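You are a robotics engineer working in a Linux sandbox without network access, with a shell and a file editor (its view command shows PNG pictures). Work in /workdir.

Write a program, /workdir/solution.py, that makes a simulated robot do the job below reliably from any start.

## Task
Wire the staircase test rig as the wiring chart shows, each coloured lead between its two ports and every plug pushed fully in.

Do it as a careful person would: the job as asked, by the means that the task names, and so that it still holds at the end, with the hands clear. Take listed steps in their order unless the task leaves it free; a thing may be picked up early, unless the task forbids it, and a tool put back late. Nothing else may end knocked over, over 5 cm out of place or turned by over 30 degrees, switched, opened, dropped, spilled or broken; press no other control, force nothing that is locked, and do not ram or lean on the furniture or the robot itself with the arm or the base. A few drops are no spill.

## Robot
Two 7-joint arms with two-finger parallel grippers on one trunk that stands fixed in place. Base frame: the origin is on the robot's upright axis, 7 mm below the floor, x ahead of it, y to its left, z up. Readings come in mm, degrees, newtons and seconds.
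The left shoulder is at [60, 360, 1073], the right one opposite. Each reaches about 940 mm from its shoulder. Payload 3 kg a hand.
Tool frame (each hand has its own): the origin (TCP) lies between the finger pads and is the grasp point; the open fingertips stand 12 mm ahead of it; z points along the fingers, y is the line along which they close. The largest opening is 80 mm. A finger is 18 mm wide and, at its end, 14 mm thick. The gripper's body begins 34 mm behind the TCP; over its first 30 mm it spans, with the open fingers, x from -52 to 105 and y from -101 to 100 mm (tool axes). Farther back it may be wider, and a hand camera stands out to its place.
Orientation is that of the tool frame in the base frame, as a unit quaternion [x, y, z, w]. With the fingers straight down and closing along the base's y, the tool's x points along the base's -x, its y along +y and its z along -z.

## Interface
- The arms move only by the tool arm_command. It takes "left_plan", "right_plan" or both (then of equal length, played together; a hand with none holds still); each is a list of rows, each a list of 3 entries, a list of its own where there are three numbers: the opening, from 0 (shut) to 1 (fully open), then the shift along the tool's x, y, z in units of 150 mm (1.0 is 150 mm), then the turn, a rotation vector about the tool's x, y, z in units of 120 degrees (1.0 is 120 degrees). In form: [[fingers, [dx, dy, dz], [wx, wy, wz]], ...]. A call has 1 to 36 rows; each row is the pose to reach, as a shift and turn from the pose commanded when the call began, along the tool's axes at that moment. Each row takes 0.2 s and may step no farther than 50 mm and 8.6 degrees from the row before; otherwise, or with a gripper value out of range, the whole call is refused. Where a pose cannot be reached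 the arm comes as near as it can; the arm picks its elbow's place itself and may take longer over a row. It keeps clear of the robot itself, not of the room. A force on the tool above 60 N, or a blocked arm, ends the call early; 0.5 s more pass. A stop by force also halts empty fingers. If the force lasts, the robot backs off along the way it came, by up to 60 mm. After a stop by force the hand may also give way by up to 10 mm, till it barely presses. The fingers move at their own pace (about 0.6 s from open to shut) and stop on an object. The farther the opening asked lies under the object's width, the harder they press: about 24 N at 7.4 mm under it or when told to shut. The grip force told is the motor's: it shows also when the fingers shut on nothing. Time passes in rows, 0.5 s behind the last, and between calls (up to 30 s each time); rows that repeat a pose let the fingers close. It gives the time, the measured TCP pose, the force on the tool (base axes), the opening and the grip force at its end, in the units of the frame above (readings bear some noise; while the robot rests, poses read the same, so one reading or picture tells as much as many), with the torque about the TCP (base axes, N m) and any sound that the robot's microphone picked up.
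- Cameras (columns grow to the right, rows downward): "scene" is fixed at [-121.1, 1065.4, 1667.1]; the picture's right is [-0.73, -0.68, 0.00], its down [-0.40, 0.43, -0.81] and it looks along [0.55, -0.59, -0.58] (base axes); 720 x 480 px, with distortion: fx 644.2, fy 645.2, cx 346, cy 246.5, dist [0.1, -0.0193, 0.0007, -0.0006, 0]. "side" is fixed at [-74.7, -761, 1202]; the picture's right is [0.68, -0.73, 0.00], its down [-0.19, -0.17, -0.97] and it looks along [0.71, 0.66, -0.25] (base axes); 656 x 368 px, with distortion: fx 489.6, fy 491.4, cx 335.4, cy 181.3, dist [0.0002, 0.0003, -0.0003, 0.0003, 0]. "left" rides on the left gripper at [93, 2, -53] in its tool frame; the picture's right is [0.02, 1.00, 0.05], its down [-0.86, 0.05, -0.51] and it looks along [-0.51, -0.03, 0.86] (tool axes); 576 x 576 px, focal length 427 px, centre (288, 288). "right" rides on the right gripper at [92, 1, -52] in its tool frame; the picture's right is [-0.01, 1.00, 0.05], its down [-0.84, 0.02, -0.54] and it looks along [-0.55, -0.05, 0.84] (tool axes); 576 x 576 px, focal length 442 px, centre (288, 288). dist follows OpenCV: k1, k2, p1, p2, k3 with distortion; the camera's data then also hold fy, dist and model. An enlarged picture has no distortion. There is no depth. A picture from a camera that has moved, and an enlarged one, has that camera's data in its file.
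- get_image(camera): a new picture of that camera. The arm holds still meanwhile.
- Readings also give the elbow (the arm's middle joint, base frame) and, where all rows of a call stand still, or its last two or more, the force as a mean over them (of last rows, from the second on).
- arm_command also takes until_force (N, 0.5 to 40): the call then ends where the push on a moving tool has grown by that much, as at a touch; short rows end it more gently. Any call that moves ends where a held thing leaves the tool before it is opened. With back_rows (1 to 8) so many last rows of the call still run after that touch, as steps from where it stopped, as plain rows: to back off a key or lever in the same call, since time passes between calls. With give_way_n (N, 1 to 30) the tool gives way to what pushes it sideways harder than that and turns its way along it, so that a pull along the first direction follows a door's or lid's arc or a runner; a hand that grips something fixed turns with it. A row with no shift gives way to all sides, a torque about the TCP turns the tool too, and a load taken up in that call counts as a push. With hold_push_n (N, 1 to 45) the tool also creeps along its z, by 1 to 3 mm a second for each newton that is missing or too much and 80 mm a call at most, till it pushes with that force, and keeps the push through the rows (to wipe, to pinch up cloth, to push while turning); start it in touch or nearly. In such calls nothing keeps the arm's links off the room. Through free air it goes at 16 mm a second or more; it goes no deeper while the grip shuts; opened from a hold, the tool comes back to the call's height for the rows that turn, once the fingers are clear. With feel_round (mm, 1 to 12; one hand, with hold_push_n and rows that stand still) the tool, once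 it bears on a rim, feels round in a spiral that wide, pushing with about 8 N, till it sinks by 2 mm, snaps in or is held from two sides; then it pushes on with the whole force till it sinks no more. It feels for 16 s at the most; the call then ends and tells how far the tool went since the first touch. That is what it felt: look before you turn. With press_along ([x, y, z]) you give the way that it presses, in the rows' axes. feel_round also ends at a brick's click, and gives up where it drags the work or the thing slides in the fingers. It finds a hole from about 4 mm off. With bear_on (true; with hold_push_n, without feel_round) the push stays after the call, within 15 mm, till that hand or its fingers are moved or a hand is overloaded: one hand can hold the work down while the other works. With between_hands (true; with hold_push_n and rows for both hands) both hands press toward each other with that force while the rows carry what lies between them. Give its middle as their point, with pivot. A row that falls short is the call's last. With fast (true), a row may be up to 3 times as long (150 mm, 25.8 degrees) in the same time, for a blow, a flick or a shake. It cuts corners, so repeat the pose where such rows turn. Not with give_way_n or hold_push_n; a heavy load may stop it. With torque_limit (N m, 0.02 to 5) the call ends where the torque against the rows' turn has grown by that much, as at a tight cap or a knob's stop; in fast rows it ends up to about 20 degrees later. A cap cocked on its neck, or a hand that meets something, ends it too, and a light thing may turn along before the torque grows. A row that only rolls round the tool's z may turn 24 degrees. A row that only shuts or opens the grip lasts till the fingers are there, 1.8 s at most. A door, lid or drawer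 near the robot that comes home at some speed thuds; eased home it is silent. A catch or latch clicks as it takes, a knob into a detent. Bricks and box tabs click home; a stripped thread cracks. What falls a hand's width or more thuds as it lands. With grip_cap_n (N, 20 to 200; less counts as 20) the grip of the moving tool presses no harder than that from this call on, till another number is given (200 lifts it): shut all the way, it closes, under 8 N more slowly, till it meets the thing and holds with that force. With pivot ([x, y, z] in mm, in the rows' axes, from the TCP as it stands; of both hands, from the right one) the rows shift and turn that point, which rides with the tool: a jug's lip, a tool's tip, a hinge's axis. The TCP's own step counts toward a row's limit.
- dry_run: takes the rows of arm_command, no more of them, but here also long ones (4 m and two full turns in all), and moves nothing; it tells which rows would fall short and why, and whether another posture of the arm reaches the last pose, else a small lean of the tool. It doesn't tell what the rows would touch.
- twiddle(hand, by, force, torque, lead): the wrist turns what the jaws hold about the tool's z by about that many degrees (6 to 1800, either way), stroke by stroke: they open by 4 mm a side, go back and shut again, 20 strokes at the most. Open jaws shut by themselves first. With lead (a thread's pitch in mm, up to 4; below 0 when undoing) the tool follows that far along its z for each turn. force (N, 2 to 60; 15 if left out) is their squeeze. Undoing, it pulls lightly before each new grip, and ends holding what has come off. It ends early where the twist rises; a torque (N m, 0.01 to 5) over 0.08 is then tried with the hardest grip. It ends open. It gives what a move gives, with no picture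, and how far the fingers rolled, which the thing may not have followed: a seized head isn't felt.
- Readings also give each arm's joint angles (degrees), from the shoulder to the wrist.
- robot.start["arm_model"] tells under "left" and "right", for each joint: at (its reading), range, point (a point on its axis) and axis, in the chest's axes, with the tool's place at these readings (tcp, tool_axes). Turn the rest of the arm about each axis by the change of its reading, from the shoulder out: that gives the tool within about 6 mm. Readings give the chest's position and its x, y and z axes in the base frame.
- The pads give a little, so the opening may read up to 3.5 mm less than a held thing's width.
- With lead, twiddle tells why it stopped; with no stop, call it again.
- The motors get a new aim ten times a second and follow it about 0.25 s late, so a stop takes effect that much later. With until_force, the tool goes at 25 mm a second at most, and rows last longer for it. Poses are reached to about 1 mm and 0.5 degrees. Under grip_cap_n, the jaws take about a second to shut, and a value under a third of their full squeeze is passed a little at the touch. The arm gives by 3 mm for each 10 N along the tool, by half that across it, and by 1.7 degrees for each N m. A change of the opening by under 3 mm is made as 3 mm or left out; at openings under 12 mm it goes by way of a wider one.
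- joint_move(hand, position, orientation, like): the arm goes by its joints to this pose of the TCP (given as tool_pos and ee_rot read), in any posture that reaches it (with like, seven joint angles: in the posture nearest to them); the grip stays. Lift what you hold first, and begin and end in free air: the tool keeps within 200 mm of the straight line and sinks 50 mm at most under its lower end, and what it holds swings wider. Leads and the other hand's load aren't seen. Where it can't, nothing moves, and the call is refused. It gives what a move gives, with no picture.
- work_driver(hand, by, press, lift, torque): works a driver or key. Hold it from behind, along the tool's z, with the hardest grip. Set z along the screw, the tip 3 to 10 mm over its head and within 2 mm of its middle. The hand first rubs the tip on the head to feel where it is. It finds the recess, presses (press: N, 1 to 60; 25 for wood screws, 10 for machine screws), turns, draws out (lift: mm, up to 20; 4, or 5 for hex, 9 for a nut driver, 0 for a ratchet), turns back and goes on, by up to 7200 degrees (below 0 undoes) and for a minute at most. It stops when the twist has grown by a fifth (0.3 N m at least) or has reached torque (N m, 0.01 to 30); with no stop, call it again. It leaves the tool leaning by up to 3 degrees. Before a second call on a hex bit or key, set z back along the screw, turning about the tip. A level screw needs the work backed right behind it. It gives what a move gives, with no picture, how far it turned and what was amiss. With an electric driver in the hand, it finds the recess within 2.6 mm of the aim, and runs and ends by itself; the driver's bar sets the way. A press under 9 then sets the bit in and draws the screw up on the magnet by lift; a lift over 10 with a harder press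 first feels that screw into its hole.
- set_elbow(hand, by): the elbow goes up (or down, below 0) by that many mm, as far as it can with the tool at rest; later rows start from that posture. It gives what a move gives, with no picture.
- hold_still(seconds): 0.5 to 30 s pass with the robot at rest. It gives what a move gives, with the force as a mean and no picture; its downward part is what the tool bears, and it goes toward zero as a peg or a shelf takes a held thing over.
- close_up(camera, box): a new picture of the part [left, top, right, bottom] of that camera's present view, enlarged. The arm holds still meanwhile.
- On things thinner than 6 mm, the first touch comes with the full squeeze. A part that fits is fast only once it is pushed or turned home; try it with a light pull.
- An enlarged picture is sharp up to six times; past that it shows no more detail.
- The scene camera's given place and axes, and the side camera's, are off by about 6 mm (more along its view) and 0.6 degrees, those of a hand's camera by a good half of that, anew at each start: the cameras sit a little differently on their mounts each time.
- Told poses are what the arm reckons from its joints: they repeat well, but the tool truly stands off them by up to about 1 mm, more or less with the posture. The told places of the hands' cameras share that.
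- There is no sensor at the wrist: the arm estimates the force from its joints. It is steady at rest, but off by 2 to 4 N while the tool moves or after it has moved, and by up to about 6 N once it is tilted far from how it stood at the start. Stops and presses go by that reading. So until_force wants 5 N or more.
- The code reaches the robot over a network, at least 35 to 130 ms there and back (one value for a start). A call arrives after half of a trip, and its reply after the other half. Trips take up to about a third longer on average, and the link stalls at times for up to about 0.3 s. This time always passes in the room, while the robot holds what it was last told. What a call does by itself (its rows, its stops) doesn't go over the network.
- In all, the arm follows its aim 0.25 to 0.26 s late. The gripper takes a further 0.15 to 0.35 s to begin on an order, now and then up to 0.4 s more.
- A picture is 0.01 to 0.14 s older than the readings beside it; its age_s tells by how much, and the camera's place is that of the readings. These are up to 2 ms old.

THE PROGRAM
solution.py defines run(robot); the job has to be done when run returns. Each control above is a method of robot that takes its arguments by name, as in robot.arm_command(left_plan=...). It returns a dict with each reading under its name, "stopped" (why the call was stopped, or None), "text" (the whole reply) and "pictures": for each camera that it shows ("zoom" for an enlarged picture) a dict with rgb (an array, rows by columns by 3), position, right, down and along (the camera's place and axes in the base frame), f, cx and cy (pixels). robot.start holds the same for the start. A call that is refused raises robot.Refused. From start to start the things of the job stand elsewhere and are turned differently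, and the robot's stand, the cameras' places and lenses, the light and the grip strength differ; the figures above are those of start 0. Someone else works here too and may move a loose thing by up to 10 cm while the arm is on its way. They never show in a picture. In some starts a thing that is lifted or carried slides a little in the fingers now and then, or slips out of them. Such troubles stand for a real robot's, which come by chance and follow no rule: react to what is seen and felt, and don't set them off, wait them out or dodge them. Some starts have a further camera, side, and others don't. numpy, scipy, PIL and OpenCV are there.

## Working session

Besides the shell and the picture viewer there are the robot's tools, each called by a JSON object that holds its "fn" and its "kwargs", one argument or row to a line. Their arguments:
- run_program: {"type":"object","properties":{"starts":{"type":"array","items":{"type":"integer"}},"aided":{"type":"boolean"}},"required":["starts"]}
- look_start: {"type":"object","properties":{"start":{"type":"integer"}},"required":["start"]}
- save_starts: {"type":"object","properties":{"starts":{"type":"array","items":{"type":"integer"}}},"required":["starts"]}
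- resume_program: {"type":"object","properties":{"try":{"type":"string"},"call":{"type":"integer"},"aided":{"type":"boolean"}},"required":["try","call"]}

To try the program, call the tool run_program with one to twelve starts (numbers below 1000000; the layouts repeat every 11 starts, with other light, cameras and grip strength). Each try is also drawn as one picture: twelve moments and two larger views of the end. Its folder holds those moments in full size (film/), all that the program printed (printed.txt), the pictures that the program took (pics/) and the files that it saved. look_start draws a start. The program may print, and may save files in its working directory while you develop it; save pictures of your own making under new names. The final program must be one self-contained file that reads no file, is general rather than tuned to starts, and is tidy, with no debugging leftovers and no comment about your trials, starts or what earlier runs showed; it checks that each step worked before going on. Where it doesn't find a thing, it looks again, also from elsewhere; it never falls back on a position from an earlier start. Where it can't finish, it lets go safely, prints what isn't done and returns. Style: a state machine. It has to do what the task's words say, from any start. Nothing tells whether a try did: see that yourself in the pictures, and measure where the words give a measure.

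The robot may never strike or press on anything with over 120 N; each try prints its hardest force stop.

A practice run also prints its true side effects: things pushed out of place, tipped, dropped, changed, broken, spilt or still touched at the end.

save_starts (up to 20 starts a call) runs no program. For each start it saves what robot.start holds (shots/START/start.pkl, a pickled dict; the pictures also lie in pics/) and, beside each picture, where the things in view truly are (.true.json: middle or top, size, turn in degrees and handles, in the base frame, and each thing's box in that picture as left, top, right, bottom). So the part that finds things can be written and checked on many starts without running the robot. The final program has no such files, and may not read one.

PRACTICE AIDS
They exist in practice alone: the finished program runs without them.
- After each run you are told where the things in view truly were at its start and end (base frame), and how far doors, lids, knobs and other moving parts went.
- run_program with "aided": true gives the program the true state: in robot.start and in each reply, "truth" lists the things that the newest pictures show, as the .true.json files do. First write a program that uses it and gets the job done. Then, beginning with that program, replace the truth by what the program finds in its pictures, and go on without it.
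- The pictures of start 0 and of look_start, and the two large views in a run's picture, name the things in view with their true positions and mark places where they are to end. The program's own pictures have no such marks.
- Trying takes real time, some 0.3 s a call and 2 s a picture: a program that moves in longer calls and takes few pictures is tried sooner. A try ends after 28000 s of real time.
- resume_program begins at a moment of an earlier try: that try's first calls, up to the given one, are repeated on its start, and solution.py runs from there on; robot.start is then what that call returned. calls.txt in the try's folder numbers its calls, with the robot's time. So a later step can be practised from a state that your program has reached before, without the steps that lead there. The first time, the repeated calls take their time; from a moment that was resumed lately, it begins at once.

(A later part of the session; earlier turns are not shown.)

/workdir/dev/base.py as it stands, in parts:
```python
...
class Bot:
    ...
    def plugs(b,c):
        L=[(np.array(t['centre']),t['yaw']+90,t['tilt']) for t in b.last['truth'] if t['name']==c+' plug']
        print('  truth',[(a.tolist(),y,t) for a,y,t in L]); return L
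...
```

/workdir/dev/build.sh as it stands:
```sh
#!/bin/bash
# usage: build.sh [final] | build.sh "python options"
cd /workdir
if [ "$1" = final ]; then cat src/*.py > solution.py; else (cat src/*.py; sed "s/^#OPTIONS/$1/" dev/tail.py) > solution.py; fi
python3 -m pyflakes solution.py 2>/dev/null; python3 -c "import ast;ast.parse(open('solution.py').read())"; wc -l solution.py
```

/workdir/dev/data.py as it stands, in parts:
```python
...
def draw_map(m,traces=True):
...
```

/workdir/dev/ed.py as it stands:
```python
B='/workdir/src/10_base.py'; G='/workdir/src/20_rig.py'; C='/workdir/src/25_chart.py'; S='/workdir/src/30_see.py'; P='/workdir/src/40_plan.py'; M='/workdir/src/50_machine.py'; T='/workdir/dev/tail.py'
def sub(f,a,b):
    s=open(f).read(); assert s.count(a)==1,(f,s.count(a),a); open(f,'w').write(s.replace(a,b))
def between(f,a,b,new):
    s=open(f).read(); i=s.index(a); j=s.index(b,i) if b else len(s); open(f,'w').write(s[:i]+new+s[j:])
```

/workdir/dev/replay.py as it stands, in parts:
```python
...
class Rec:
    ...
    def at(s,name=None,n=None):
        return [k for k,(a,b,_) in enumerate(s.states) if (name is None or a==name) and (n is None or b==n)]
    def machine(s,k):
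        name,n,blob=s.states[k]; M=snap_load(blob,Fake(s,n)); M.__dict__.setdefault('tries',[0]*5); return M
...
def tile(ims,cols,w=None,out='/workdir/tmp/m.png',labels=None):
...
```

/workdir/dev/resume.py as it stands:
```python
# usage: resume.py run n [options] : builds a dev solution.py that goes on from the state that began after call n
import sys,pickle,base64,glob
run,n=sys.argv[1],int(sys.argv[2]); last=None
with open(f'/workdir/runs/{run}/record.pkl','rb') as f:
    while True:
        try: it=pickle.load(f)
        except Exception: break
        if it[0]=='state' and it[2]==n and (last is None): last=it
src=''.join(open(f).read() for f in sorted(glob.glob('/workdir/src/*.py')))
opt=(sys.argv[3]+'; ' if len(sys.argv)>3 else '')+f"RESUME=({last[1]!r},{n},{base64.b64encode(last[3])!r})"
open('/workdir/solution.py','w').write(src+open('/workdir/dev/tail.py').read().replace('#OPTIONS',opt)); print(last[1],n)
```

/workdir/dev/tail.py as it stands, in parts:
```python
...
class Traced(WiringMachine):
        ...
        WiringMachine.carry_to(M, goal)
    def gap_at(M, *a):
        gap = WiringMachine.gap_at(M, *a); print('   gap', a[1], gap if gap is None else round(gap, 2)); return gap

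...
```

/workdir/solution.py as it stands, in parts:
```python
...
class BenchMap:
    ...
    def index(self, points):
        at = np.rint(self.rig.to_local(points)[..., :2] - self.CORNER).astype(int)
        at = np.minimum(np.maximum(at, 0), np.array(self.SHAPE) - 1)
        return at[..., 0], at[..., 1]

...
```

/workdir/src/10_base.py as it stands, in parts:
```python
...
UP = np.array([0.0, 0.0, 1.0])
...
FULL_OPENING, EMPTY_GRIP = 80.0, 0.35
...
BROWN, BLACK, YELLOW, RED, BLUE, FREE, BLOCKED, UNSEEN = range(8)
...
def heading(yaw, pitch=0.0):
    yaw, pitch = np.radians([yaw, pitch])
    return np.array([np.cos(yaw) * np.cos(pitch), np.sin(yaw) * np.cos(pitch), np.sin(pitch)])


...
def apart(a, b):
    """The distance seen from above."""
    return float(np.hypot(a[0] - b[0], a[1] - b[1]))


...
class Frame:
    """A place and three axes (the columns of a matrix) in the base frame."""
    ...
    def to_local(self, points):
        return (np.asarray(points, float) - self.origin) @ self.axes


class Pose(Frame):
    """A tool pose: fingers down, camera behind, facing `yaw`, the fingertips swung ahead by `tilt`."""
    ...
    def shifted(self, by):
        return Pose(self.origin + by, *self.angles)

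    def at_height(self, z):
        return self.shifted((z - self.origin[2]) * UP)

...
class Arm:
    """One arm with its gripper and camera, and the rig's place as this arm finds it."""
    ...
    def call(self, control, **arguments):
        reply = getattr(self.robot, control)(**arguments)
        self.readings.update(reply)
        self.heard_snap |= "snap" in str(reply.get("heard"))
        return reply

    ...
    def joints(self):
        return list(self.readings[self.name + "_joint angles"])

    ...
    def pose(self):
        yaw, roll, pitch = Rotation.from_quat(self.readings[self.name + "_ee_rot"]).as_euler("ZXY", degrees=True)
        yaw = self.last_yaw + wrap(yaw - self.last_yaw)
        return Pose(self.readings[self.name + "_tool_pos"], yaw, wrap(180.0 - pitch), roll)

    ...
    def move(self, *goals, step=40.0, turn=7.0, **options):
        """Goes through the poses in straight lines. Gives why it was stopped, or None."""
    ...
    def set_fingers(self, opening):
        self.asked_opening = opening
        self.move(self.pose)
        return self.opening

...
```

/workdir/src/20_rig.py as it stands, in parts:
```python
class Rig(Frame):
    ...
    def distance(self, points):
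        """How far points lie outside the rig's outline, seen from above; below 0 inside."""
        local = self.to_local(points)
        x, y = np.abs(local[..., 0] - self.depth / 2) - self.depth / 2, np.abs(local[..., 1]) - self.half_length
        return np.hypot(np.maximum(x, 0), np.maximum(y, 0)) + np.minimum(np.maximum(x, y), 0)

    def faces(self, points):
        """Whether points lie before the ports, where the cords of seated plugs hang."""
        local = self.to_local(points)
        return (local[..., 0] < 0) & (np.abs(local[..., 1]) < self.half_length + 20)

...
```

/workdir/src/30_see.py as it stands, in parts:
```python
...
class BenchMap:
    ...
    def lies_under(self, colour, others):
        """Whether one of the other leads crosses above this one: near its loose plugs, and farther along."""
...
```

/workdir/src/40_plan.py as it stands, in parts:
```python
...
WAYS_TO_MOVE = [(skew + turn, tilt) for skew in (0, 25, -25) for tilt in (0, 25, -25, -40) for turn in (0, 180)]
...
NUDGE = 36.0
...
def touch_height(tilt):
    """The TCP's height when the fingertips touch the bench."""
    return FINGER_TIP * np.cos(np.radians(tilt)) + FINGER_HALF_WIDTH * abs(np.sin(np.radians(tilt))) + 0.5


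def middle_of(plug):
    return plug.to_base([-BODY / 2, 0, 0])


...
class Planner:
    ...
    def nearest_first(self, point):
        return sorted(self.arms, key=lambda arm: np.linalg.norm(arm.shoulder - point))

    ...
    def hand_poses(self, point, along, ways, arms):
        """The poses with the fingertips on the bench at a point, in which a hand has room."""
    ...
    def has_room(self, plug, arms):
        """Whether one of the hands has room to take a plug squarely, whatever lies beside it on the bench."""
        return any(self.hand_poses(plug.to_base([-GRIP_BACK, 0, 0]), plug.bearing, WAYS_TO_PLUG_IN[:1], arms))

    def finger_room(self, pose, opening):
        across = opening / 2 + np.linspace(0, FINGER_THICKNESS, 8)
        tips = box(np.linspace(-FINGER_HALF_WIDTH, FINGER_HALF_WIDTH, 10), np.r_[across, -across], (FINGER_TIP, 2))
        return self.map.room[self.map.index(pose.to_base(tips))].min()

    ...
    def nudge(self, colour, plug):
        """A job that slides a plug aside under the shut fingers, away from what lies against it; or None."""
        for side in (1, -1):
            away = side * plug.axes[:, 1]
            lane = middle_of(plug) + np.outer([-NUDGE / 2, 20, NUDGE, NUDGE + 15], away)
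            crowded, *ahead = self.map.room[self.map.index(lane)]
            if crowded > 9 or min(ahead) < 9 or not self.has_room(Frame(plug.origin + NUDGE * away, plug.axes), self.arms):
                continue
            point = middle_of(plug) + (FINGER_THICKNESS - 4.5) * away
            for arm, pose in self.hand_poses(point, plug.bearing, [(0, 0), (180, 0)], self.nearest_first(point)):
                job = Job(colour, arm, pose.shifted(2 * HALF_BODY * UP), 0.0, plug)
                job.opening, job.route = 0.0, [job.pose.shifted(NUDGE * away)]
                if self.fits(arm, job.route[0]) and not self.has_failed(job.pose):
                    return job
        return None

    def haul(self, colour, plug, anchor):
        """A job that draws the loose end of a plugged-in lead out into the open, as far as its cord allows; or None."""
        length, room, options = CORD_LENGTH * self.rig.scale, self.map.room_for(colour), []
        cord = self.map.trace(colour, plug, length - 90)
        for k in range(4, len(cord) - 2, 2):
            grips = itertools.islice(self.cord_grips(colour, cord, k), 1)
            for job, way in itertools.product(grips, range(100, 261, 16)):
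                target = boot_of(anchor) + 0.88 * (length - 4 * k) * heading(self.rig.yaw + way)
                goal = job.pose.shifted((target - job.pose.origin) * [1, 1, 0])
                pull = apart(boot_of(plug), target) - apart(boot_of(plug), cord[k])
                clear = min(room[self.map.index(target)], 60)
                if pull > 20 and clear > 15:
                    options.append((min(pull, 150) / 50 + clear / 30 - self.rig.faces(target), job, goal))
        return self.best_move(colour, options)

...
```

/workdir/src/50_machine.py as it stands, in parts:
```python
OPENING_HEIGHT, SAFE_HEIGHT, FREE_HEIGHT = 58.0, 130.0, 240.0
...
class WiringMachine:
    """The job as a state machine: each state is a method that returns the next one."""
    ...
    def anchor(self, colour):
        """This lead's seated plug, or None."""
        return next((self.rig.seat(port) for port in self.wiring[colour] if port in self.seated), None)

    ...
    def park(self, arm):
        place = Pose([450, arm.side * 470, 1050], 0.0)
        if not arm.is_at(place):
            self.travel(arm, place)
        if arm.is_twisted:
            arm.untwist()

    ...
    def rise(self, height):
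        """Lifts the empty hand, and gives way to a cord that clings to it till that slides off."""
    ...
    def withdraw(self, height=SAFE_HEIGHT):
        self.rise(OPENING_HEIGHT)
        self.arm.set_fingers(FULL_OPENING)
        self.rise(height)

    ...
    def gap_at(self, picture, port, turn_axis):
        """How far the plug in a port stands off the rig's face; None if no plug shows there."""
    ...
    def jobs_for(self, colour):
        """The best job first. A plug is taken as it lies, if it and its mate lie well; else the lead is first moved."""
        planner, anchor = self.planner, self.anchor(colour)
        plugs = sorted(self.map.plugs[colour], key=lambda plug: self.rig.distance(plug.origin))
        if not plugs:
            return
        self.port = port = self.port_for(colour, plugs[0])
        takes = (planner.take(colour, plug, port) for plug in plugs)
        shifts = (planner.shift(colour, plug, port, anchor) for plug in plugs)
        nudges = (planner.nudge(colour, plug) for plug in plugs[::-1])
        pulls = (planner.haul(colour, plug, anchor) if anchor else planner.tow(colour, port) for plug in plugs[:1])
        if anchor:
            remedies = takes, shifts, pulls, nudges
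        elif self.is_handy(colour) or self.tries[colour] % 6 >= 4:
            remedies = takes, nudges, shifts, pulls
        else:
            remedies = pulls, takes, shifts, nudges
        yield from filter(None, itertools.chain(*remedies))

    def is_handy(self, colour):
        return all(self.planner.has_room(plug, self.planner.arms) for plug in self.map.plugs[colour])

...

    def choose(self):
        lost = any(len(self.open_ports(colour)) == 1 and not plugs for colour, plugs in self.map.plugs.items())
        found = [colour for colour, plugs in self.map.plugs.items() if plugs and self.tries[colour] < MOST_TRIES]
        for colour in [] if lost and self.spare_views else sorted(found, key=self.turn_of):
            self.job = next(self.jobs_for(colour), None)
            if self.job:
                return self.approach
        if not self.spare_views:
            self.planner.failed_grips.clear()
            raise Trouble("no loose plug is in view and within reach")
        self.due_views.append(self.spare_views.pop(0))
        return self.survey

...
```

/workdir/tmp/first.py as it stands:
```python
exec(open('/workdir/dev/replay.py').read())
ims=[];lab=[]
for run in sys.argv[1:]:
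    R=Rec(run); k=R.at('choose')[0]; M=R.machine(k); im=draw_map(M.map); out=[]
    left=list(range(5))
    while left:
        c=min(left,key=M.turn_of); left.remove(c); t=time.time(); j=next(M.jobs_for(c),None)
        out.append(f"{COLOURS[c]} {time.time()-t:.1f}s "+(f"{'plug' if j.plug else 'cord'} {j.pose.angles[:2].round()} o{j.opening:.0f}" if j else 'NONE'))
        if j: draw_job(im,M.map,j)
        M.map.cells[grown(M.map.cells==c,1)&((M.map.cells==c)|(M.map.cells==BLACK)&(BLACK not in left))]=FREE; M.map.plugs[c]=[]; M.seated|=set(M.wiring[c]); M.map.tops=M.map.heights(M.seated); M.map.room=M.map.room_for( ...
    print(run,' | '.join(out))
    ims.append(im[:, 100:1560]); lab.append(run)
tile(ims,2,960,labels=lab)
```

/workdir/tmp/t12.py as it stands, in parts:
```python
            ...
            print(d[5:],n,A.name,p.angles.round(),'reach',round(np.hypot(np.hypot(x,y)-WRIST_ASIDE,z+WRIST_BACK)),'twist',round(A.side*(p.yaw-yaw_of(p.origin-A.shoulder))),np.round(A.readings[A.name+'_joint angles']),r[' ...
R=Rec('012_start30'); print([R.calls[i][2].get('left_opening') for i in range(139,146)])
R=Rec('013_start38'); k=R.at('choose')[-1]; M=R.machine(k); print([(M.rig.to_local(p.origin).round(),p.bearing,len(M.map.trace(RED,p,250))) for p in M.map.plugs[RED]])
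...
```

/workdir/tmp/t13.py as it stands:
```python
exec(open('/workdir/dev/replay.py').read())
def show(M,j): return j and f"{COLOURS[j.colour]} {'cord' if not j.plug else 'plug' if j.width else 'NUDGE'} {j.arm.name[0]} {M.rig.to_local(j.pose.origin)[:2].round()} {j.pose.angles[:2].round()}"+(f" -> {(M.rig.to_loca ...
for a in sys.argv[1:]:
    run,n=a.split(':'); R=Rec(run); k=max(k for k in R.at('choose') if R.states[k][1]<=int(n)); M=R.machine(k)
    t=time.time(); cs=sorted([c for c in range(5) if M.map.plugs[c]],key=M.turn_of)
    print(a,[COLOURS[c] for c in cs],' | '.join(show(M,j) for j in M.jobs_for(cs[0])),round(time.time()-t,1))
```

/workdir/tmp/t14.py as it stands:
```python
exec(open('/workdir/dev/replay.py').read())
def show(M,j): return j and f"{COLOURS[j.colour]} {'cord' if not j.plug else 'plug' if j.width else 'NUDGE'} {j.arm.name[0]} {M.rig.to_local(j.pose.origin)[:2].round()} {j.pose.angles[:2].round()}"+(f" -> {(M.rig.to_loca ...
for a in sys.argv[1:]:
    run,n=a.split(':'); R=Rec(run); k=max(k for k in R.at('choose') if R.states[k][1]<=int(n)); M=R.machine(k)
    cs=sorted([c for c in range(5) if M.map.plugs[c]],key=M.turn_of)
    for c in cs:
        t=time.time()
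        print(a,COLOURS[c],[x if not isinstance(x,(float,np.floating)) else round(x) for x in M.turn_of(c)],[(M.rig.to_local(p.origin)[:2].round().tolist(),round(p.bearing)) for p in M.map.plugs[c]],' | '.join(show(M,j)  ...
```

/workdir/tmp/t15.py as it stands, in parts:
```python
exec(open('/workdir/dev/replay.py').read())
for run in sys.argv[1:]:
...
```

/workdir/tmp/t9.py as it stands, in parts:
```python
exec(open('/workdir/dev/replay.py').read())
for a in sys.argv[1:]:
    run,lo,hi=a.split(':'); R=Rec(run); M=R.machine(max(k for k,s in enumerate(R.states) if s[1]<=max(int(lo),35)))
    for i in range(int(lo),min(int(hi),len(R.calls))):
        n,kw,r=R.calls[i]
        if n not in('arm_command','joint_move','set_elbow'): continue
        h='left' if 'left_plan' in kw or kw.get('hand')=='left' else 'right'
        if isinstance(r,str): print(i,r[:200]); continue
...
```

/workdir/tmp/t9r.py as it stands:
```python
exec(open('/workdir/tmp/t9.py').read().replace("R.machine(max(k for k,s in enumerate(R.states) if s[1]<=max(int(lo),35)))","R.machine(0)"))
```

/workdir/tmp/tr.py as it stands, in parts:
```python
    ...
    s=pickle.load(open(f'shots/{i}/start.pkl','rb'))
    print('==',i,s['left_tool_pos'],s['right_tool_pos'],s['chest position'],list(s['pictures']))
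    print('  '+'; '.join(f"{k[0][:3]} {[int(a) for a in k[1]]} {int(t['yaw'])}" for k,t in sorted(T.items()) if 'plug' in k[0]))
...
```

```bash
cd /workdir && cat > tmp/cling.py <<'E'


def run(robot):
    robot.start["pictures"] = robot.get_image(camera="left")["pictures"]
    A = Arm(robot, "left", dict(robot.start)); A.last_yaw = 76; A.asked_opening = 31.4
    p = A.pose; up = p.shifted(30 * UP)
    def plug():
        r = robot.get_image(camera="left")
        t = min([t for t in r.get("truth", []) if t["name"] == "black plug"], key=lambda t: apart(t["centre"], p.origin))
        return A.pose.to_local(t["centre"]).round().tolist(), t["yaw"], round(r["clock"]) if "clock" in r else 0
    def rest(): A.call("hold_still", seconds=30); A.call("hold_still", seconds=30)
    def regrip():
        A.move(p, step=5); A.set_fingers(0.0); A.set_fingers(31.4)
    def regrip_lift():
        A.move(p, step=5); A.set_fingers(0.0); A.move(p.shifted(15 * UP), p.shifted(15 * UP + 10 * heading(p.yaw)), p.shifted(15 * UP), p, step=5); A.set_fingers(31.4)
    def slide(v):
        def f(): A.move(p, step=5); A.move(p.shifted(p.axes @ v), step=5); print('  ', plug()); A.move(p.shifted(p.axes @ v + 30 * UP), step=5)
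        return f
    def tilt(a):
        def f():
            r = Pose(p.origin + 25 * UP, p.yaw, a); A.move(r); A.move(r.shifted(-30 * UP), step=4, until_force=6); print('  ', plug()); A.move(r)
        return f
    def shake(): A.call("arm_command", left_plan=[[31.4 / 80, [0, 40 * s / 150, 0], [0, 0, 0]] for s in (1, -1, 1, -1, 0)], fast=True)
    ways = dict(rest=rest, regrip=regrip, regrip_lift=regrip_lift, aside=slide([0, 15, 0]), back=slide([35, 0, 0]), ahead=slide([-35, 0, 0]), tilt_m=tilt(-30), tilt_p=tilt(30), shake=shake)
    A.move(up, step=10); print(plug())
    for name in ORDER.split():
        ways[name](); A.move(up, step=10); q = plug(); print(name, q)
        if q[0][2] > 25: break
E
(cat src/10_base.py; echo 'ORDER="regrip aside back ahead tilt_m tilt_p shake regrip_lift"'; cat tmp/cling.py) > solution.py
```

```text
(no output)
```

{"fn": "resume_program", "kwargs": {
  "try": "014_start42",
  "call": 318,
  "aided": true
}}

```text
start 42: the program ran to its end; ended at 672 s after 8 calls; force stops 0; side effects: none; picture: runs/019_start42/film.png
truly, at the start (base frame, mm): brown test lead middle [819.0, 203.0, 738.0]; brown plug middle [927.0, 181.0, 741.0], turned -113.0 degrees; brown plug middle [913.0, 139.0, 741.0], turned -113.0 degrees; black test lead middle [810.0, 396.0, 738.0]; black plug middle [921.0, 393.0, 741.0], turned -103.0 degrees; black plug middle [912.0, 350.0, 741.0], turned -103.0 degrees; yellow test lead middle [788.0, 239.0, 739.0]; yellow plug middle [880.0, 295.0, 741.0], turned -76.0 degrees; yellow plug middle [901.0, 253.0, 742.0], turned -71.0 degrees; red test lead middle [686.0, -384.0, 738.0]; red plug middle [797.0, -372.0, 741.0], turned -95.0 degrees; red plug middle [793.0,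 -415.0, 741.0], turned -95.0 degrees; blue test lead middle [757.0, -567.0, 738.0]; blue plug middle [850.0, -506.0, 741.0], turned -68.0 degrees; blue plug middle [866.0, -547.0, 741.0], turned -68.0 degrees; right test rig rocker middle [807.0, -161.0, 813.0], turned to -6.0 degrees (shut -6.0, open 6.0)
truly, at the end (base frame, mm): brown test lead middle [643.0, 0.0, 751.0]; brown plug middle [746.0, -35.0, 764.0], turned -89.0 degrees; brown plug middle [745.0, 17.0, 763.0], turned -89.0 degrees; black test lead middle [614.0, 87.0, 743.0]; black plug middle [622.0, 207.0, 741.0], turned -16.0 degrees; black plug middle [744.0, 93.0, 764.0], turned -89.0 degrees; yellow test lead middle [666.0, -54.0, 757.0]; yellow plug middle [748.0, -162.0, 764.0], turned -89.0 degrees; yellow plug middle [745.0, 55.0, 764.0], turned -89.0 degrees; red test lead middle [686.0, -384.0, 738.0]; red plug middle [797.0, -372.0, 741.0], turned -95.0 degrees; red plug middle [793.0, -415.0, 741.0], turned -95.0 degrees; blue test lead middle [757.0, -567.0, 738.0]; blue plug middle [850.0, -506.0, 741.0], turned -68.0 degrees; blue plug middle [866.0, -547.0, 741.0], turned -68.0 degrees; left test rig rocker middle [804.0, 56.0, 813.0], turned to -6.0 degrees (shut -6.0, open 6.0)
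truly, parts that move: right test rig rocker turns from -6 (shut) to 6 (open) degrees: -6 at the start, -6 to -6 on the way, -6 at the end; left test rig rocker turns from -6 (shut) to 6 (open) degrees: -6 at the start, -6 to -6 on the way, -6 at the end
([-7.0, 9.0, 6.0], -14.0, 0)
regrip ([-7.0, 2.0, 36.0], -16.0, 0)
```

```bash
cd /workdir && python3 - <<'E'
s=open('/workdir/tmp/cling.py').read()
s=s.replace("    ways = dict(","""    def air(d):
        def f(): A.set_fingers(0.0); print('  ', plug()); A.move(p.shifted(-d * UP), step=4); print('  ', plug(), A.force); A.set_fingers(31.4); print('  ', plug())
        return f
    def lower(): A.move(p, step=5)
    ways = dict(air0=air(0), air2=air(2.5), lower=lower, """)
open('/workdir/tmp/cling.py','w').write(s)
E
(cat src/10_base.py; echo 'ORDER="air0 lower air2 regrip aside back ahead tilt_m tilt_p shake regrip_lift"'; cat tmp/cling.py) > solution.py
```

```text
(no output)
```

{"fn": "resume_program", "kwargs": {
  "try": "014_start42",
  "call": 318,
  "aided": true
}}

```text
start 42: the program ran to its end; ended at 673 s after 11 calls; force stops 0; side effects: none; picture: runs/020_start42/film.png
truly, at the start (base frame, mm): brown test lead middle [819.0, 203.0, 738.0]; brown plug middle [927.0, 181.0, 741.0], turned -113.0 degrees; brown plug middle [913.0, 139.0, 741.0], turned -113.0 degrees; black test lead middle [810.0, 396.0, 738.0]; black plug middle [921.0, 393.0, 741.0], turned -103.0 degrees; black plug middle [912.0, 350.0, 741.0], turned -103.0 degrees; yellow test lead middle [788.0, 239.0, 739.0]; yellow plug middle [880.0, 295.0, 741.0], turned -76.0 degrees; yellow plug middle [901.0, 253.0, 742.0], turned -71.0 degrees; red test lead middle [686.0, -384.0, 738.0]; red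 plug middle [797.0, -372.0, 741.0], turned -95.0 degrees; red plug middle [793.0, -415.0, 741.0], turned -95.0 degrees; blue test lead middle [757.0, -567.0, 738.0]; blue plug middle [850.0, -506.0, 741.0], turned -68.0 degrees; blue plug middle [866.0, -547.0, 741.0], turned -68.0 degrees; right test rig rocker middle [807.0, -161.0, 813.0], turned to -6.0 degrees (shut -6.0, open 6.0)
truly, at the end (base frame, mm): brown test lead middle [643.0, 0.0, 751.0]; brown plug middle [746.0, -35.0, 764.0], turned -89.0 degrees; brown plug middle [745.0, 17.0, 763.0], turned -89.0 degrees; black test lead middle [614.0, 87.0, 743.0]; black plug middle [624.0, 207.0, 741.0], turned -17.0 degrees; black plug middle [744.0, 93.0, 764.0], turned -89.0 degrees; yellow test lead middle [666.0, -54.0, 757.0]; yellow plug middle [748.0, -162.0, 764.0], turned -89.0 degrees; yellow plug middle [745.0, 55.0, 764.0], turned -89.0 degrees; red test lead middle [686.0, -384.0, 738.0]; red plug middle [797.0, -372.0, 741.0], turned -95.0 degrees; red plug middle [793.0, -415.0, 741.0], turned -95.0 degrees; blue test lead middle [757.0, -567.0, 738.0]; blue plug middle [850.0, -506.0, 741.0], turned -68.0 degrees; blue plug middle [866.0, -547.0, 741.0], turned -68.0 degrees; left test rig rocker middle [804.0, 56.0, 813.0], turned to -6.0 degrees (shut -6.0, open 6.0)
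truly, parts that move: right test rig rocker turns from -6 (shut) to 6 (open) degrees: -6 at the start, -6 to -6 on the way, -6 at the end; left test rig rocker turns from -6 (shut) to 6 (open) degrees: -6 at the start, -6 to -6 on the way, -6 at the end
([-7.0, 9.0, 5.0], -14.0, 0)
   ([-8.0, -1.0, 5.0], -14.0, 0)
   ([-8.0, -0.0, 5.0], -14.0, 0) [ 1.   0.6 -1.1]
   ([-7.0, -0.0, 6.0], -17.0, 0)
air0 ([-7.0, -1.0, 37.0], -17.0, 0)
```

```bash
cd /workdir && python3 - <<'E'
exec(open('/workdir/dev/replay.py').read())
R=Rec('018_start42')
for i in (1,2,4,5,6,9,10): n,kw,r=R.calls[i]; print(i,r['left_tool_pos'],r['left_opening'],r['clock'],len(kw['left_plan']),kw['left_plan'][-1][0])
R=Rec('014_start42')
for i in (312,313,314,316,317): n,kw,r=R.calls[i]; print(i,r['left_tool_pos'],r['left_opening'],r['clock'],len(kw['left_plan']),kw['left_plan'][-1][0])
s=open('/workdir/tmp/cling.py').read()
s=s[:s.index("    def rest")]+'''
    A.move(p.shifted(45 * UP), step=10, until_force=12.0); print(plug())
    for name, d, tilt, pause in (("same", 0, 0, 0), ("same", 0, 0, 0), ("press", 2.5, 0, 0), ("tilt", 2.5, -8, 0), ("pause", 0, 0, 1)):
        A.set_fingers(0.0); A.move(Pose(p.origin - d * UP, p.yaw, tilt), step=4.0, until_force=6.0)
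        if pause: plug()
        A.set_fingers(A.opening + 20); z = A.pose.origin[2]; a = plug()
        A.move(p.shifted(45 * UP), step=10, until_force=12.0); q = plug(); print(name, z, a, q)
        if q[0][2] > 25: break
'''
open('/workdir/solution.py','w').write(open('/workdir/src/10_base.py').read()+s)
E
```

```text
1 [620.4, 200.6, 747.2] 11.5 664.4 4 0.0
2 [620.4, 200.6, 747.3] 31.5 665.6 1 0.39375
4 [620.5, 201.0, 792.4] 11.7 669.3 1 0.0
5 [620.6, 200.6, 747.4] 11.7 672.3 12 0.0
6 [620.6, 200.6, 747.3] 31.7 673.5 1 0.39625
9 [620.5, 200.9, 747.4] 11.5 680.4 12 0.0
10 [620.7, 200.8, 747.2] 31.4 681.4 1 0.39375
312 [814.7, 350.1, 746.9] 26.2 649.8 7 0.32500000000000007
313 [814.8, 350.0, 746.8] 26.2 650.6 1 0.32500000000000007
314 [814.8, 350.0, 746.8] 11.5 651.8 1 0.0
316 [620.7, 200.2, 747.2] 11.5 664.1 4 0.0
317 [620.9, 200.1, 747.2] 31.4 665.4 1 0.39375
```

{"fn": "resume_program", "kwargs": {
  "try": "014_start42",
  "call": 318,
  "aided": true
}}

```text
start 42: the program ran to its end; ended at 708 s after 34 calls; force stops 0; side effects: sr black a is still touched; picture: runs/021_start42/film.png
truly, at the start (base frame, mm): brown test lead middle [819.0, 203.0, 738.0]; brown plug middle [927.0, 181.0, 741.0], turned -113.0 degrees; brown plug middle [913.0, 139.0, 741.0], turned -113.0 degrees; black test lead middle [810.0, 396.0, 738.0]; black plug middle [921.0, 393.0, 741.0], turned -103.0 degrees; black plug middle [912.0, 350.0, 741.0], turned -103.0 degrees; yellow test lead middle [788.0, 239.0, 739.0]; yellow plug middle [880.0, 295.0, 741.0], turned -76.0 degrees; yellow plug middle [901.0, 253.0, 742.0], turned -71.0 degrees; red test lead middle [686.0, -384.0, 738.0]; red plug middle [797.0, -372.0, 741.0], turned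 -95.0 degrees; red plug middle [793.0, -415.0, 741.0], turned -95.0 degrees; blue test lead middle [757.0, -567.0, 738.0]; blue plug middle [850.0, -506.0, 741.0], turned -68.0 degrees; blue plug middle [866.0, -547.0, 741.0], turned -68.0 degrees; right test rig rocker middle [807.0, -161.0, 813.0], turned to -6.0 degrees (shut -6.0, open 6.0)
truly, at the end (base frame, mm): brown test lead middle [643.0, 0.0, 751.0]; brown plug middle [746.0, -35.0, 764.0], turned -89.0 degrees; brown plug middle [745.0, 17.0, 764.0], turned -89.0 degrees; black test lead middle [613.0, 89.0, 755.0]; black plug middle [614.0, 209.0, 787.0], turned -14.0 degrees; black plug middle [744.0, 92.0, 764.0], turned -89.0 degrees; yellow test lead middle [666.0, -54.0, 757.0]; yellow plug middle [748.0, -162.0, 764.0], turned -89.0 degrees; yellow plug middle [745.0, 55.0, 764.0], turned -89.0 degrees; red test lead middle [686.0, -384.0, 738.0]; red plug middle [797.0, -372.0, 741.0], turned -95.0 degrees; red plug middle [793.0, -415.0, 741.0], turned -95.0 degrees; blue test lead middle [757.0, -567.0, 738.0]; blue plug middle [850.0, -506.0, 741.0], turned -68.0 degrees; blue plug middle [866.0, -547.0, 741.0], turned -68.0 degrees; left test rig rocker middle [804.0, 56.0, 813.0], turned to -6.0 degrees (shut -6.0, open 6.0)
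truly, parts that move: right test rig rocker turns from -6 (shut) to 6 (open) degrees: -6 at the start, -6 to -6 on the way, -6 at the end; left test rig rocker turns from -6 (shut) to 6 (open) degrees: -6 at the start, -6 to -6 on the way, -6 at the end
([-8.0, 9.0, 5.0], -14.0, 0)
same 747.4 ([-7.0, 9.0, 5.0], -14.0, 0) ([-7.0, 10.0, 6.0], -14.0, 0)
same 747.3 ([-7.0, 10.0, 5.0], -14.0, 0) ([-7.0, 9.0, 6.0], -14.0, 0)
press 747.3 ([-7.0, 9.0, 5.0], -14.0, 0) ([-7.0, 9.0, 6.0], -14.0, 0)
tilt 749.5 ([-7.0, 9.0, 6.0], -13.0, 0) ([-7.0, 9.0, 6.0], -14.0, 0)
pause 747.3 ([-8.0, 9.0, 5.0], -14.0, 0) ([-7.0, 9.0, 5.0], -14.0, 0)
```

```bash
cd /workdir && python3 - <<'E'
s=open('/workdir/tmp/cling.py').read()
s=s[:s.index("    def rest")]+'''
    for name, lift, opt in (("45 plain", 45, {}), ("45 plain", 45, {}), ("30 guarded", 30, dict(until_force=6.0)), ("30 guarded", 30, dict(until_force=6.0)), ("30 plain", 30, {}), ("20 plain", 20, {}), ("0", 0, {}), ("0", 0, {})):
        A.move(p.shifted(lift * UP), step=10, **opt)
        A.set_fingers(0.0); A.move(p, step=4.0, **opt)
        A.set_fingers(A.opening + 20); z = A.pose.origin[2]; a = plug(); print(name, z, a)
        if a[0][1] < 6: break
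'''
open('/workdir/solution.py','w').write(open('/workdir/src/10_base.py').read()+s)
E
```

```text
(no output)
```

{"fn": "resume_program", "kwargs": {
  "try": "014_start42",
  "call": 318,
  "aided": true
}}

```text
start 42: the program ran to its end; ended at 672 s after 6 calls; force stops 0; side effects: the hand isn't clear of sr black a; picture: runs/022_start42/film.png
truly, at the start (base frame, mm): brown test lead middle [819.0, 203.0, 738.0]; brown plug middle [927.0, 181.0, 741.0], turned -113.0 degrees; brown plug middle [913.0, 139.0, 741.0], turned -113.0 degrees; black test lead middle [810.0, 396.0, 738.0]; black plug middle [921.0, 393.0, 741.0], turned -103.0 degrees; black plug middle [912.0, 350.0, 741.0], turned -103.0 degrees; yellow test lead middle [788.0, 239.0, 739.0]; yellow plug middle [880.0, 295.0, 741.0], turned -76.0 degrees; yellow plug middle [901.0, 253.0, 742.0], turned -71.0 degrees; red test lead middle [686.0, -384.0, 738.0]; red plug middle [797.0, -372.0, 741.0], turned -95.0 degrees; red plug middle [793.0, -415.0, 741.0], turned -95.0 degrees; blue test lead middle [757.0, -567.0, 738.0]; blue plug middle [850.0, -506.0, 741.0], turned -68.0 degrees; blue plug middle [866.0, -547.0, 741.0], turned -68.0 degrees; right test rig rocker middle [807.0, -161.0, 813.0], turned to -6.0 degrees (shut -6.0, open 6.0)
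truly, at the end (base frame, mm): brown test lead middle [643.0, 0.0, 751.0]; brown plug middle [746.0, -35.0, 764.0], turned -89.0 degrees; brown plug middle [745.0, 17.0, 763.0], turned -89.0 degrees; black test lead middle [614.0, 87.0, 743.0]; black plug middle [624.0, 207.0, 741.0], turned -16.0 degrees; black plug middle [744.0, 92.0, 764.0], turned -89.0 degrees; yellow test lead middle [666.0, -54.0, 757.0]; yellow plug middle [748.0, -162.0, 764.0], turned -89.0 degrees; yellow plug middle [745.0, 55.0, 764.0], turned -89.0 degrees; red test lead middle [686.0, -384.0, 738.0]; red plug middle [797.0, -372.0, 741.0], turned -95.0 degrees; red plug middle [793.0, -415.0, 741.0], turned -95.0 degrees; blue test lead middle [757.0, -567.0, 738.0]; blue plug middle [850.0, -506.0, 741.0], turned -68.0 degrees; blue plug middle [866.0, -547.0, 741.0], turned -68.0 degrees; left test rig rocker middle [804.0, 56.0, 813.0], turned to -6.0 degrees (shut -6.0, open 6.0)
truly, parts that move: right test rig rocker turns from -6 (shut) to 6 (open) degrees: -6 at the start, -6 to -6 on the way, -6 at the end; left test rig rocker turns from -6 (shut) to 6 (open) degrees: -6 at the start, -6 to -6 on the way, -6 at the end
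45 plain 747.5 ([-7.0, -1.0, 7.0], -16.0, 0)
```

```bash
cd /workdir && python3 - <<'E'
exec(open('/workdir/dev/ed.py').read())
between(M,"        for _ in range(4 if arm.asked_opening == 0 else 0):","        self.withdraw(height)",'''        if arm.asked_opening == 0:
            if arm.opening > EMPTY_GRIP:
                lowest = arm.rig.bench + touch_height(arm.pose.tilt)
                arm.move(arm.pose.at_height(lowest), step=4.0, until_force=6.0)
            resting = arm.pose
            for _ in range(4):
                arm.move(resting, step=4.0)
                arm.set_fingers(max(arm.opening + play, 15.0))
                self.rise(OPENING_HEIGHT)
                if arm.set_fingers(0.0) < EMPTY_GRIP:
                    break
''')
E
python3 dev/resume.py 014_start42 315 "DEV_CLOCK=680"
```

```text
drag 315
```

{"fn": "resume_program", "kwargs": {
  "try": "014_start42",
  "call": 315
}}

```text
start 42: the program ran to its end; ended at 683 s after 12 calls; force stops 0; side effects: none; picture: runs/023_start42/film.png
truly, at the start (base frame, mm): brown test lead middle [819.0, 203.0, 738.0]; brown plug middle [927.0, 181.0, 741.0], turned -113.0 degrees; brown plug middle [913.0, 139.0, 741.0], turned -113.0 degrees; black test lead middle [810.0, 396.0, 738.0]; black plug middle [921.0, 393.0, 741.0], turned -103.0 degrees; black plug middle [912.0, 350.0, 741.0], turned -103.0 degrees; yellow test lead middle [788.0, 239.0, 739.0]; yellow plug middle [880.0, 295.0, 741.0], turned -76.0 degrees; yellow plug middle [901.0, 253.0, 742.0], turned -71.0 degrees; red test lead middle [686.0, -384.0, 738.0]; red plug middle [797.0, -372.0, 741.0], turned -95.0 degrees; red plug middle [793.0, -415.0, 741.0], turned -95.0 degrees; blue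 test lead middle [757.0, -567.0, 738.0]; blue plug middle [850.0, -506.0, 741.0], turned -68.0 degrees; blue plug middle [866.0, -547.0, 741.0], turned -68.0 degrees; right test rig rocker middle [807.0, -161.0, 813.0], turned to -6.0 degrees (shut -6.0, open 6.0)
truly, at the end (base frame, mm): brown test lead middle [643.0, 0.0, 751.0]; brown plug middle [746.0, -35.0, 764.0], turned -89.0 degrees; brown plug middle [745.0, 17.0, 763.0], turned -89.0 degrees; black test lead middle [613.0, 88.0, 743.0]; black plug middle [623.0, 208.0, 741.0], turned -16.0 degrees; black plug middle [744.0, 92.0, 764.0], turned -89.0 degrees; yellow test lead middle [666.0, -54.0, 757.0]; yellow plug middle [748.0, -162.0, 764.0], turned -89.0 degrees; yellow plug middle [745.0, 55.0, 764.0], turned -89.0 degrees; red test lead middle [686.0, -384.0, 738.0]; red plug middle [797.0, -372.0, 741.0], turned -95.0 degrees; red plug middle [793.0, -415.0, 741.0], turned -95.0 degrees; blue test lead middle [757.0, -567.0, 738.0]; blue plug middle [850.0, -506.0, 741.0], turned -68.0 degrees; blue plug middle [866.0, -547.0, 741.0], turned -68.0 degrees; left test rig rocker middle [804.0, 56.0, 813.0], turned to -6.0 degrees (shut -6.0, open 6.0)
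truly, parts that move: right test rig rocker turns from -6 (shut) to 6 (open) degrees: -6 at the start, -6 to -6 on the way, -6 at the end; left test rig rocker turns from -6 (shut) to 6 (open) degrees: -6 at the start, -6 to -6 on the way, -6 at the end
```

```bash
cd /workdir && python3 tmp/t9r.py 023_start42:0:22 | cut -c1-56,90-130
```

```text
0 l [-133, 301, 27] [76, 0, 0] F [0, 0, -2] 11.5 [48, 42
1 l [-134, 302, 12] [76, 0, 0] F [0, 1, 1] 11.5 [47, 44,
2 l [-134, 302, 12] [76, 0, 0] F [0, 1, 1] 11.5 [47, 44,
3 l [-134, 302, 12] [76, 0, 0] F [0, 2, 0] 31.4 [47, 44,
4 l [-134, 302, 58] [76, 0, 0] F [1, 0, -4] 31.5 [50, 39
5 l [-134, 302, 58] [76, 0, 0] F [1, 0, -4] 11.7 [50, 39
6 l [-134, 301, 12] [76, 0, 0] F [1, 0, -1] 11.7 [47, 44
7 l [-134, 302, 12] [76, 0, 0] F [1, 0, 0] 31.7 [47, 44,
8 l [-134, 302, 58] [76, 0, 0] F [1, 2, -5] 31.7 [51, 39
9 l [-134, 302, 58] [76, 0, 0] F [-1, 2, -3] 0.0 [51, 39
10 l [-134, 302, 58] [76, 0, 0] F [-1, 2, -3] 79.8 [51, 
11 l [-133, 302, 130] [76, 0, 0] F [-1, -2, -2] 79.8 [55
```

```bash
cd /workdir && cat > tmp/t16.py <<'E'
exec(open('/workdir/dev/replay.py').read())
ims=[];lab=[]
for a in sys.argv[1:]:
    run,n,y=a.split(':'); R=Rec(run); k=max(k for k in R.at('choose') if R.states[k][1]<=int(n)); M=R.machine(k)
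    im=draw_map(M.map); c=int(y)+820; ims.append(cv2.resize(im[40:420,c-190:c+190],None,fx=1.3,fy=1.3)); lab.append(a)
tile(ims,4,labels=lab)
E
python3 tmp/t16.py 014_start35:455:-250 014_start37:187:150 014_start34:182:150 014_start38:390:-170
```

```text
(no output)
```

View /workdir/tmp/m.png

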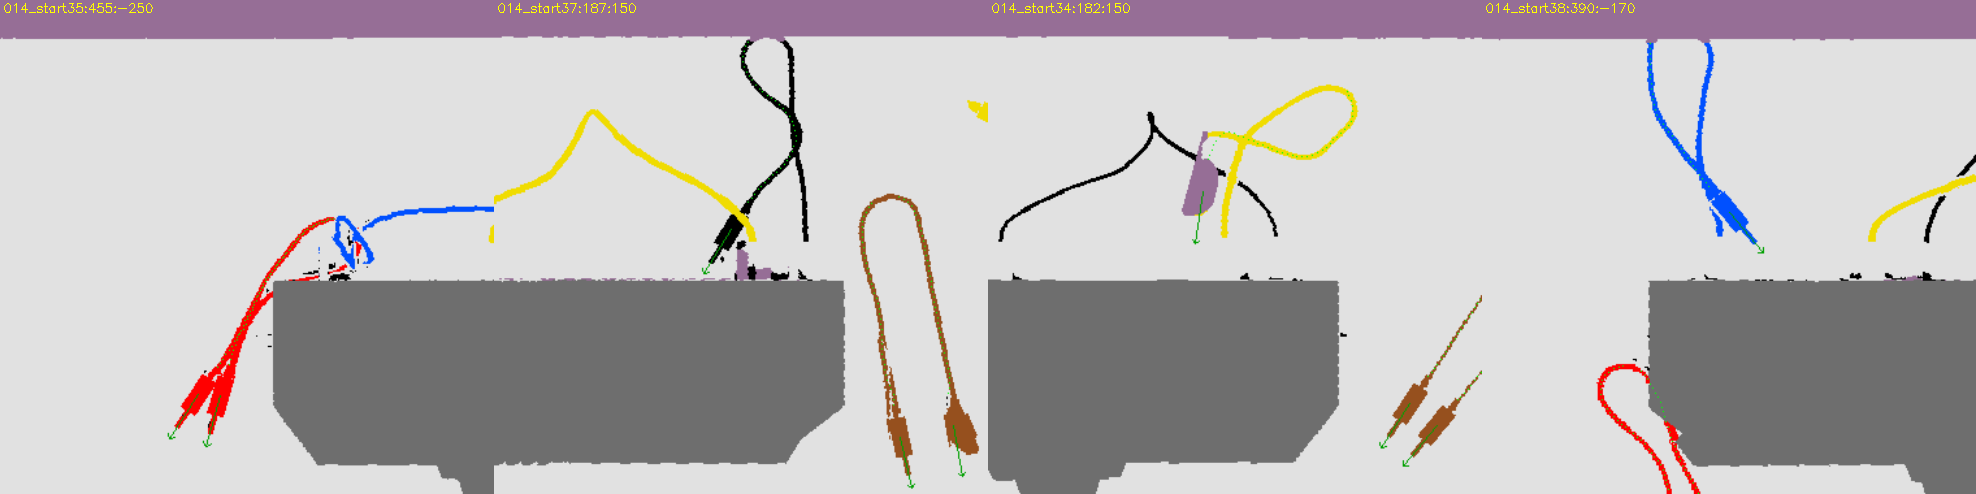

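```bash
cd /workdir && python3 - <<'E'
exec(open('/workdir/dev/ed.py').read())
sub(P,"""            if crowded > 9 or min(ahead) < 9 or not self.has_room(Frame(plug.origin + NUDGE * away, plug.axes), self.arms):
                continue
""","""            leaves_rig = self.rig.distance(lane[-1]) > self.rig.distance(lane[0]) + NUDGE
            nudged = Frame(plug.origin + NUDGE * away, plug.axes)
            if crowded > 9 or min(ahead) < 9 or not (leaves_rig or self.has_room(nudged, self.arms)):
                continue
""")
sub(P,"[(0, 0), (180, 0)], self.nearest_first(point)","WAYS_TO_MOVE[:6], self.nearest_first(point)")
sub(P,"""                    options.append((min(pull, 150) / 50 + clear / 30 - self.rig.faces(target), job, goal))""",
"""                    uncrowded = min(self.finger_room(job.pose, 20.0), 7.0) / 3
                    options.append((min(pull, 150) / 50 + clear / 30 + uncrowded - self.rig.faces(target), job, goal))""")
sub(M,"""        if anchor:
            remedies = takes, shifts, pulls, nudges
""","""        if anchor and self.rig.faces(plugs[0].origin):
            remedies = takes, pulls, shifts, nudges
        elif anchor:
            remedies = takes, shifts, pulls, nudges
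""")
between(M,"    def is_handy(self","    def choose",'''    def cover_of(self, colour):
        loose = [other for other in self.wiring if other != colour and not self.anchor(other)]
        return self.map.lies_under(colour, loose)

    def is_handy(self, colour):
        roomy = all(self.planner.has_room(plug, self.planner.arms) for plug in self.map.plugs[colour])
        return roomy and not any(self.cover_of(colour))

    def turn_of(self, colour):
        """Begun leads come first, unless they drag another one along. Then, side by side, those on top and handy."""
        x, y, _ = np.transpose([self.rig.to_local(plug.origin) for plug in self.map.plugs[colour]])
        begun = bool(self.anchor(colour) or self.tries[colour])
        end_covered, middle_covered = self.cover_of(colour)
        return (self.tries[colour] // 8, begun and end_covered, not begun, min(y, key=abs) < 0, middle_covered,
                not self.is_handy(colour), min(x))

''')
sub(T,"    def gap_at(M, *a):","    def park(M, arm):\n        j = arm.joints; WiringMachine.park(M, arm)\n        if abs(j[2]) > 55: print('   untwist', arm.name[0], round(j[2]), round(arm.joints[2]))\n    def gap_at(M, *a):")
E
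python3 tmp/t13.py 014_start35:352 014_start35:460 014_start37:187 014_start34:182 014_start38:390 | cut -c1-330; python3 tmp/first.py 013_start33 013_start34 013_start35 013_start36 013_start37 013_start38 013_start39 013_start40 013_start41 013_start42 013_start43 2>&1 | sed -E 's/ [0-9.]+s / /g; s/\[[^]]*\] o[0-9]+//g'; dev/build.sh "DEV_CLOCK=2400; DEV_TROUBLES=10"
```

```text
014_start35:352 ['blue', 'red'] blue cord r [ -37. -262.] [43. 25.] -> [-225. -360.   30.] 78 | blue plug r [ 122. -342.] [-41.  18.] | blue plug r [  97. -380.] [-11.  18.] | blue plug r [ 125. -344.] [-41.   0.] -> [  26. -422.   27.] -83 | blue plug r [ 101. -380.] [-16.   0.] -> [  52. -440.   27.] -40 1.1
014_start35:460 ['red']  0.4
014_start37:187 ['black', 'brown', 'blue', 'red'] black cord l [-116.  192.] [-4.  0.] -> [-81. 424.  28.] -4 | black cord l [-80. 168.] [-224.  -40.] -> [-113.  285.   31.] -139 0.5
014_start34:182 ['yellow', 'brown', 'red', 'blue'] yellow cord l [-110.  223.] [-49.   0.] -> [-125.  328.   28.] -49 0.3
014_start38:390 ['blue', 'red'] blue plug r [ -62. -171.] [ 1. 18.] | blue cord r [-144. -229.] [0. 0.] -> [ -79. -417.   28.] 0 | blue cord r [ -86. -193.] [3. 0.] -> [-108. -330.   48.] -90 0.3
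013_start33 black plug  | brown cord  | yellow cord  | blue plug  | red cord 
013_start34 black plug  | brown cord  | yellow plug  | red cord  | blue cord 
013_start35 black plug  | brown cord  | yellow cord  | blue cord  | red cord 
013_start36 black plug  | brown cord  | yellow cord  | red cord  | blue cord 
013_start37 black plug  | yellow plug  | brown cord  | blue cord  | red cord 
013_start38 black plug  | brown cord  | yellow cord  | blue plug  | red cord 
013_start39 black plug  | brown cord  | yellow plug  | red cord  | blue cord 
013_start40 black plug  | yellow plug  | brown cord  | blue plug  | red cord 
013_start41 yellow plug  | brown cord  | black cord  | blue plug  | red cord 
013_start42 yellow cord  | brown cord  | black cord  | red cord  | blue cord 
013_start43 yellow plug  | black plug  | brown cord  | blue plug  | red cord 
1652 solution.py
```

```bash
cd /workdir && python3 tmp/t14.py 013_start34:45 013_start38:48 | cut -c1-260 | grep -v "red\|blue"; python3 dev/log.py 013_start34 013_start38 012_start27 | cut -c1-700; cat > tmp/t17.py <<'E'
exec(open('/workdir/dev/replay.py').read())
R=Rec('014_start35'); k=max(k for k in R.at('choose') if R.states[k][1]<=460); M=R.machine(k); s=M.planner
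for plug in M.map.plugs[RED]:
  for side in (1,-1):
    away=side*plug.axes[:,1]; lane=middle_of(plug)+np.outer([-NUDGE/2,20,NUDGE,NUDGE+15],away); point=middle_of(plug)+9.5*away
    print(s.map.room[s.map.index(lane)],s.rig.distance(lane),[(a.name,p.angles) for a,p in s.hand_poses(point,plug.bearing,WAYS_TO_MOVE,s.arms)])
E
python3 tmp/t17.py
```

```text
013_start34:45 black [0, False, True, np.False_, np.False_, False, 20] [([20.0, 466.0], -7), ([24.0, 509.0], -7)] black plug l [ -1. 467.] [-7. 18.] | black plug l [  4. 511.] [-7. 18.] | black plug l [  3. 467.] [-7.  0.] -> [-113.  338.   27.] -74 | black pl
013_start34:45 brown [0, False, True, np.False_, np.True_, True, 100] [([116.0, 297.0], -41), ([100.0, 277.0], -35)] brown cord l [ -1. 394.] [-15.   0.] -> [-195.  510.   27.] -4 | brown cord l [ 48. 316.] [-61.  25.] -> [ 57. 451.  30.] 1 | brown cord l [ 72
013_start34:45 yellow [0, False, True, np.False_, np.True_, True, 134] [([135.0, 392.0], 15), ([134.0, 409.0], 3)] yellow cord l [-27. 350.] [-28.   0.] -> [-75. 450.  27.] -66 | yellow cord l [ 80. 374.] [16. 25.] -> [ 65. 452.  30.] 25 | yellow cord l [ 74. 
013_start38:48 black [0, False, True, np.False_, np.False_, False, 94] [([102.0, 495.0], 17), ([94.0, 473.0], 27)] black NUDGE l [ 80. 495.] [17. 25.] -> [ 65. 528.  27.] 17 | black NUDGE l [ 83. 454.] [27. 25.] -> [104. 424.  27.] 27 | black cord l [ 52. 441.
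013_start38:48 brown [0, False, True, np.False_, np.False_, True, 131] [([131.0, 334.0], -9), ([131.0, 290.0], -9)] brown cord l [-66. 316.] [81.  0.] -> [-195.  630.   27.] 34 | brown cord l [ 16. 295.] [-214.  -40.] -> [-43. 408.  30.] -138 0.7
013_start38:48 yellow [0, False, True, np.False_, np.False_, True, 177] [([179.0, 364.0], -9), ([177.0, 409.0], -1)] yellow cord l [-15. 370.] [-77.   0.] -> [-225.  570.   27.] -109 | yellow cord l [121. 364.] [-9. 25.] -> [ 51. 504.  30.] 53 | yellow cord l 
== 013_start34 ; 45G black pL [1 462] [-7] P0t18; 74G black pL [-12 459] [51 0] -> [-134 302] 73; 90G black pR [-136 299] [73] P5t19; 121G yellow cL [82 369] [15 25] o15 -> [48 448] 44; 138G yellow pL [116 401] [3] P1t18; 167G yellow pL [-11 400] [55 0] -> [-133 302] 69; 183G yellow pR [-133 299] [73] P6t18; 213G brown cL [-58 387] [60 0] o18 -> [-225 510] 57 TROUBLE touch_down: the grip is out of reach | None; 222G brown cL [-58 386] [-120 0] o18 -> [-225 510] -124; 238G brown pL [-104 386] [-35] P2t19; 267G brown pL [-70 397] [67] P3t18; 296G red cR [15 -272] [83 25] o18 -> [-225 -510] 106; 312G red pR [-84 -392] [9] o21 P8t19; 339G red pR [-80 -406] [-89] P7t17; 366G blue cR [5 -347] [-91
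== 013_start38 ; 48G black cL [51 441] [25 0] o13 -> [13 510] 47; 65G black pL [83 484] [17] P0t18; 95G black pR [-64 364] [51] P5t18; 125G brown cL [-67 317] [79 0] o18 -> [-225 540] 45; 142G brown pL [-113 402] [-49] P2t18; 170G brown pR [-85 390] [61] P3t17; 201G yellow cL [-18 383] [-95 0] o18 -> [-105 390] -97 TROUBLE grip: the fingers closed to 1.1 mm | None; 217G yellow cL [-22 383] [-101 0] o18 -> [-105 390] -103 TROUBLE grip: the fingers closed to 1.1 mm | None; 232G yellow cL [-24 384] [86 0] o18 -> [-105 390] 85; 247G yellow pL [59 355] [-7] P1t18; 274G yellow pL [32 375] [27 0] -> [-66 358] 43; 290G yellow pR [-67 355] [41] P6t18; 321G blue pR [6 -414] [19] P9t18; 349G blue pR [1
== 012_start27 ; 45G black cL [51 442] [25 0] o15 -> [13 509] 47; 61G black pL [81 486] [15] P0t18; 91G black cL [-53 377] [45 0] o18 -> [-126 349] 55; 107G black pR [-109 374] [71] P5t19; 137G brown cL [-69 315] [81 0] o18 -> [-225 540] 46; 154G brown pL [-111 402] [-51] P2t18; 182G brown pL [-82 399] [63] P3t19; 211G yellow cL [-21 387] [79 0] o18 -> [-105 390] 79 TROUBLE touch_down: the grip is out of reach | None; 219G yellow cL [-20 384] [-95 0] o18 -> [-105 390] -97; 235G yellow pL [59 357] [-7] P1t17; 264G yellow pL [40 378] [27 0] -> [-66 358] 43; 280G yellow pR [-69 353] [41] aim@291 P6t10; 314G blue pR [7 -415] [19] P9t16; 343G blue pR [18 -434] [-49] P4t18; 374G red cR [60 -258] [
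[11.59  0.   11.59 24.58] [77.1  45.97 35.54 30.51] [('right', array([114.,  25.,   0.])), ('right', array([-66., -25.,   0.]))]
[ 0.   13.59 29.96 43.94] [ 47.49  78.76  92.03 104.46] [('right', array([114.,  25.,   0.])), ('right', array([-66., -25.,   0.]))]
[ 0.   13.18  7.19  0.  ] [62.58 26.09 12.08  9.78] []
[11.39  0.   13.59 27.18] [27.99 64.51 79.89 94.3 ] []
```

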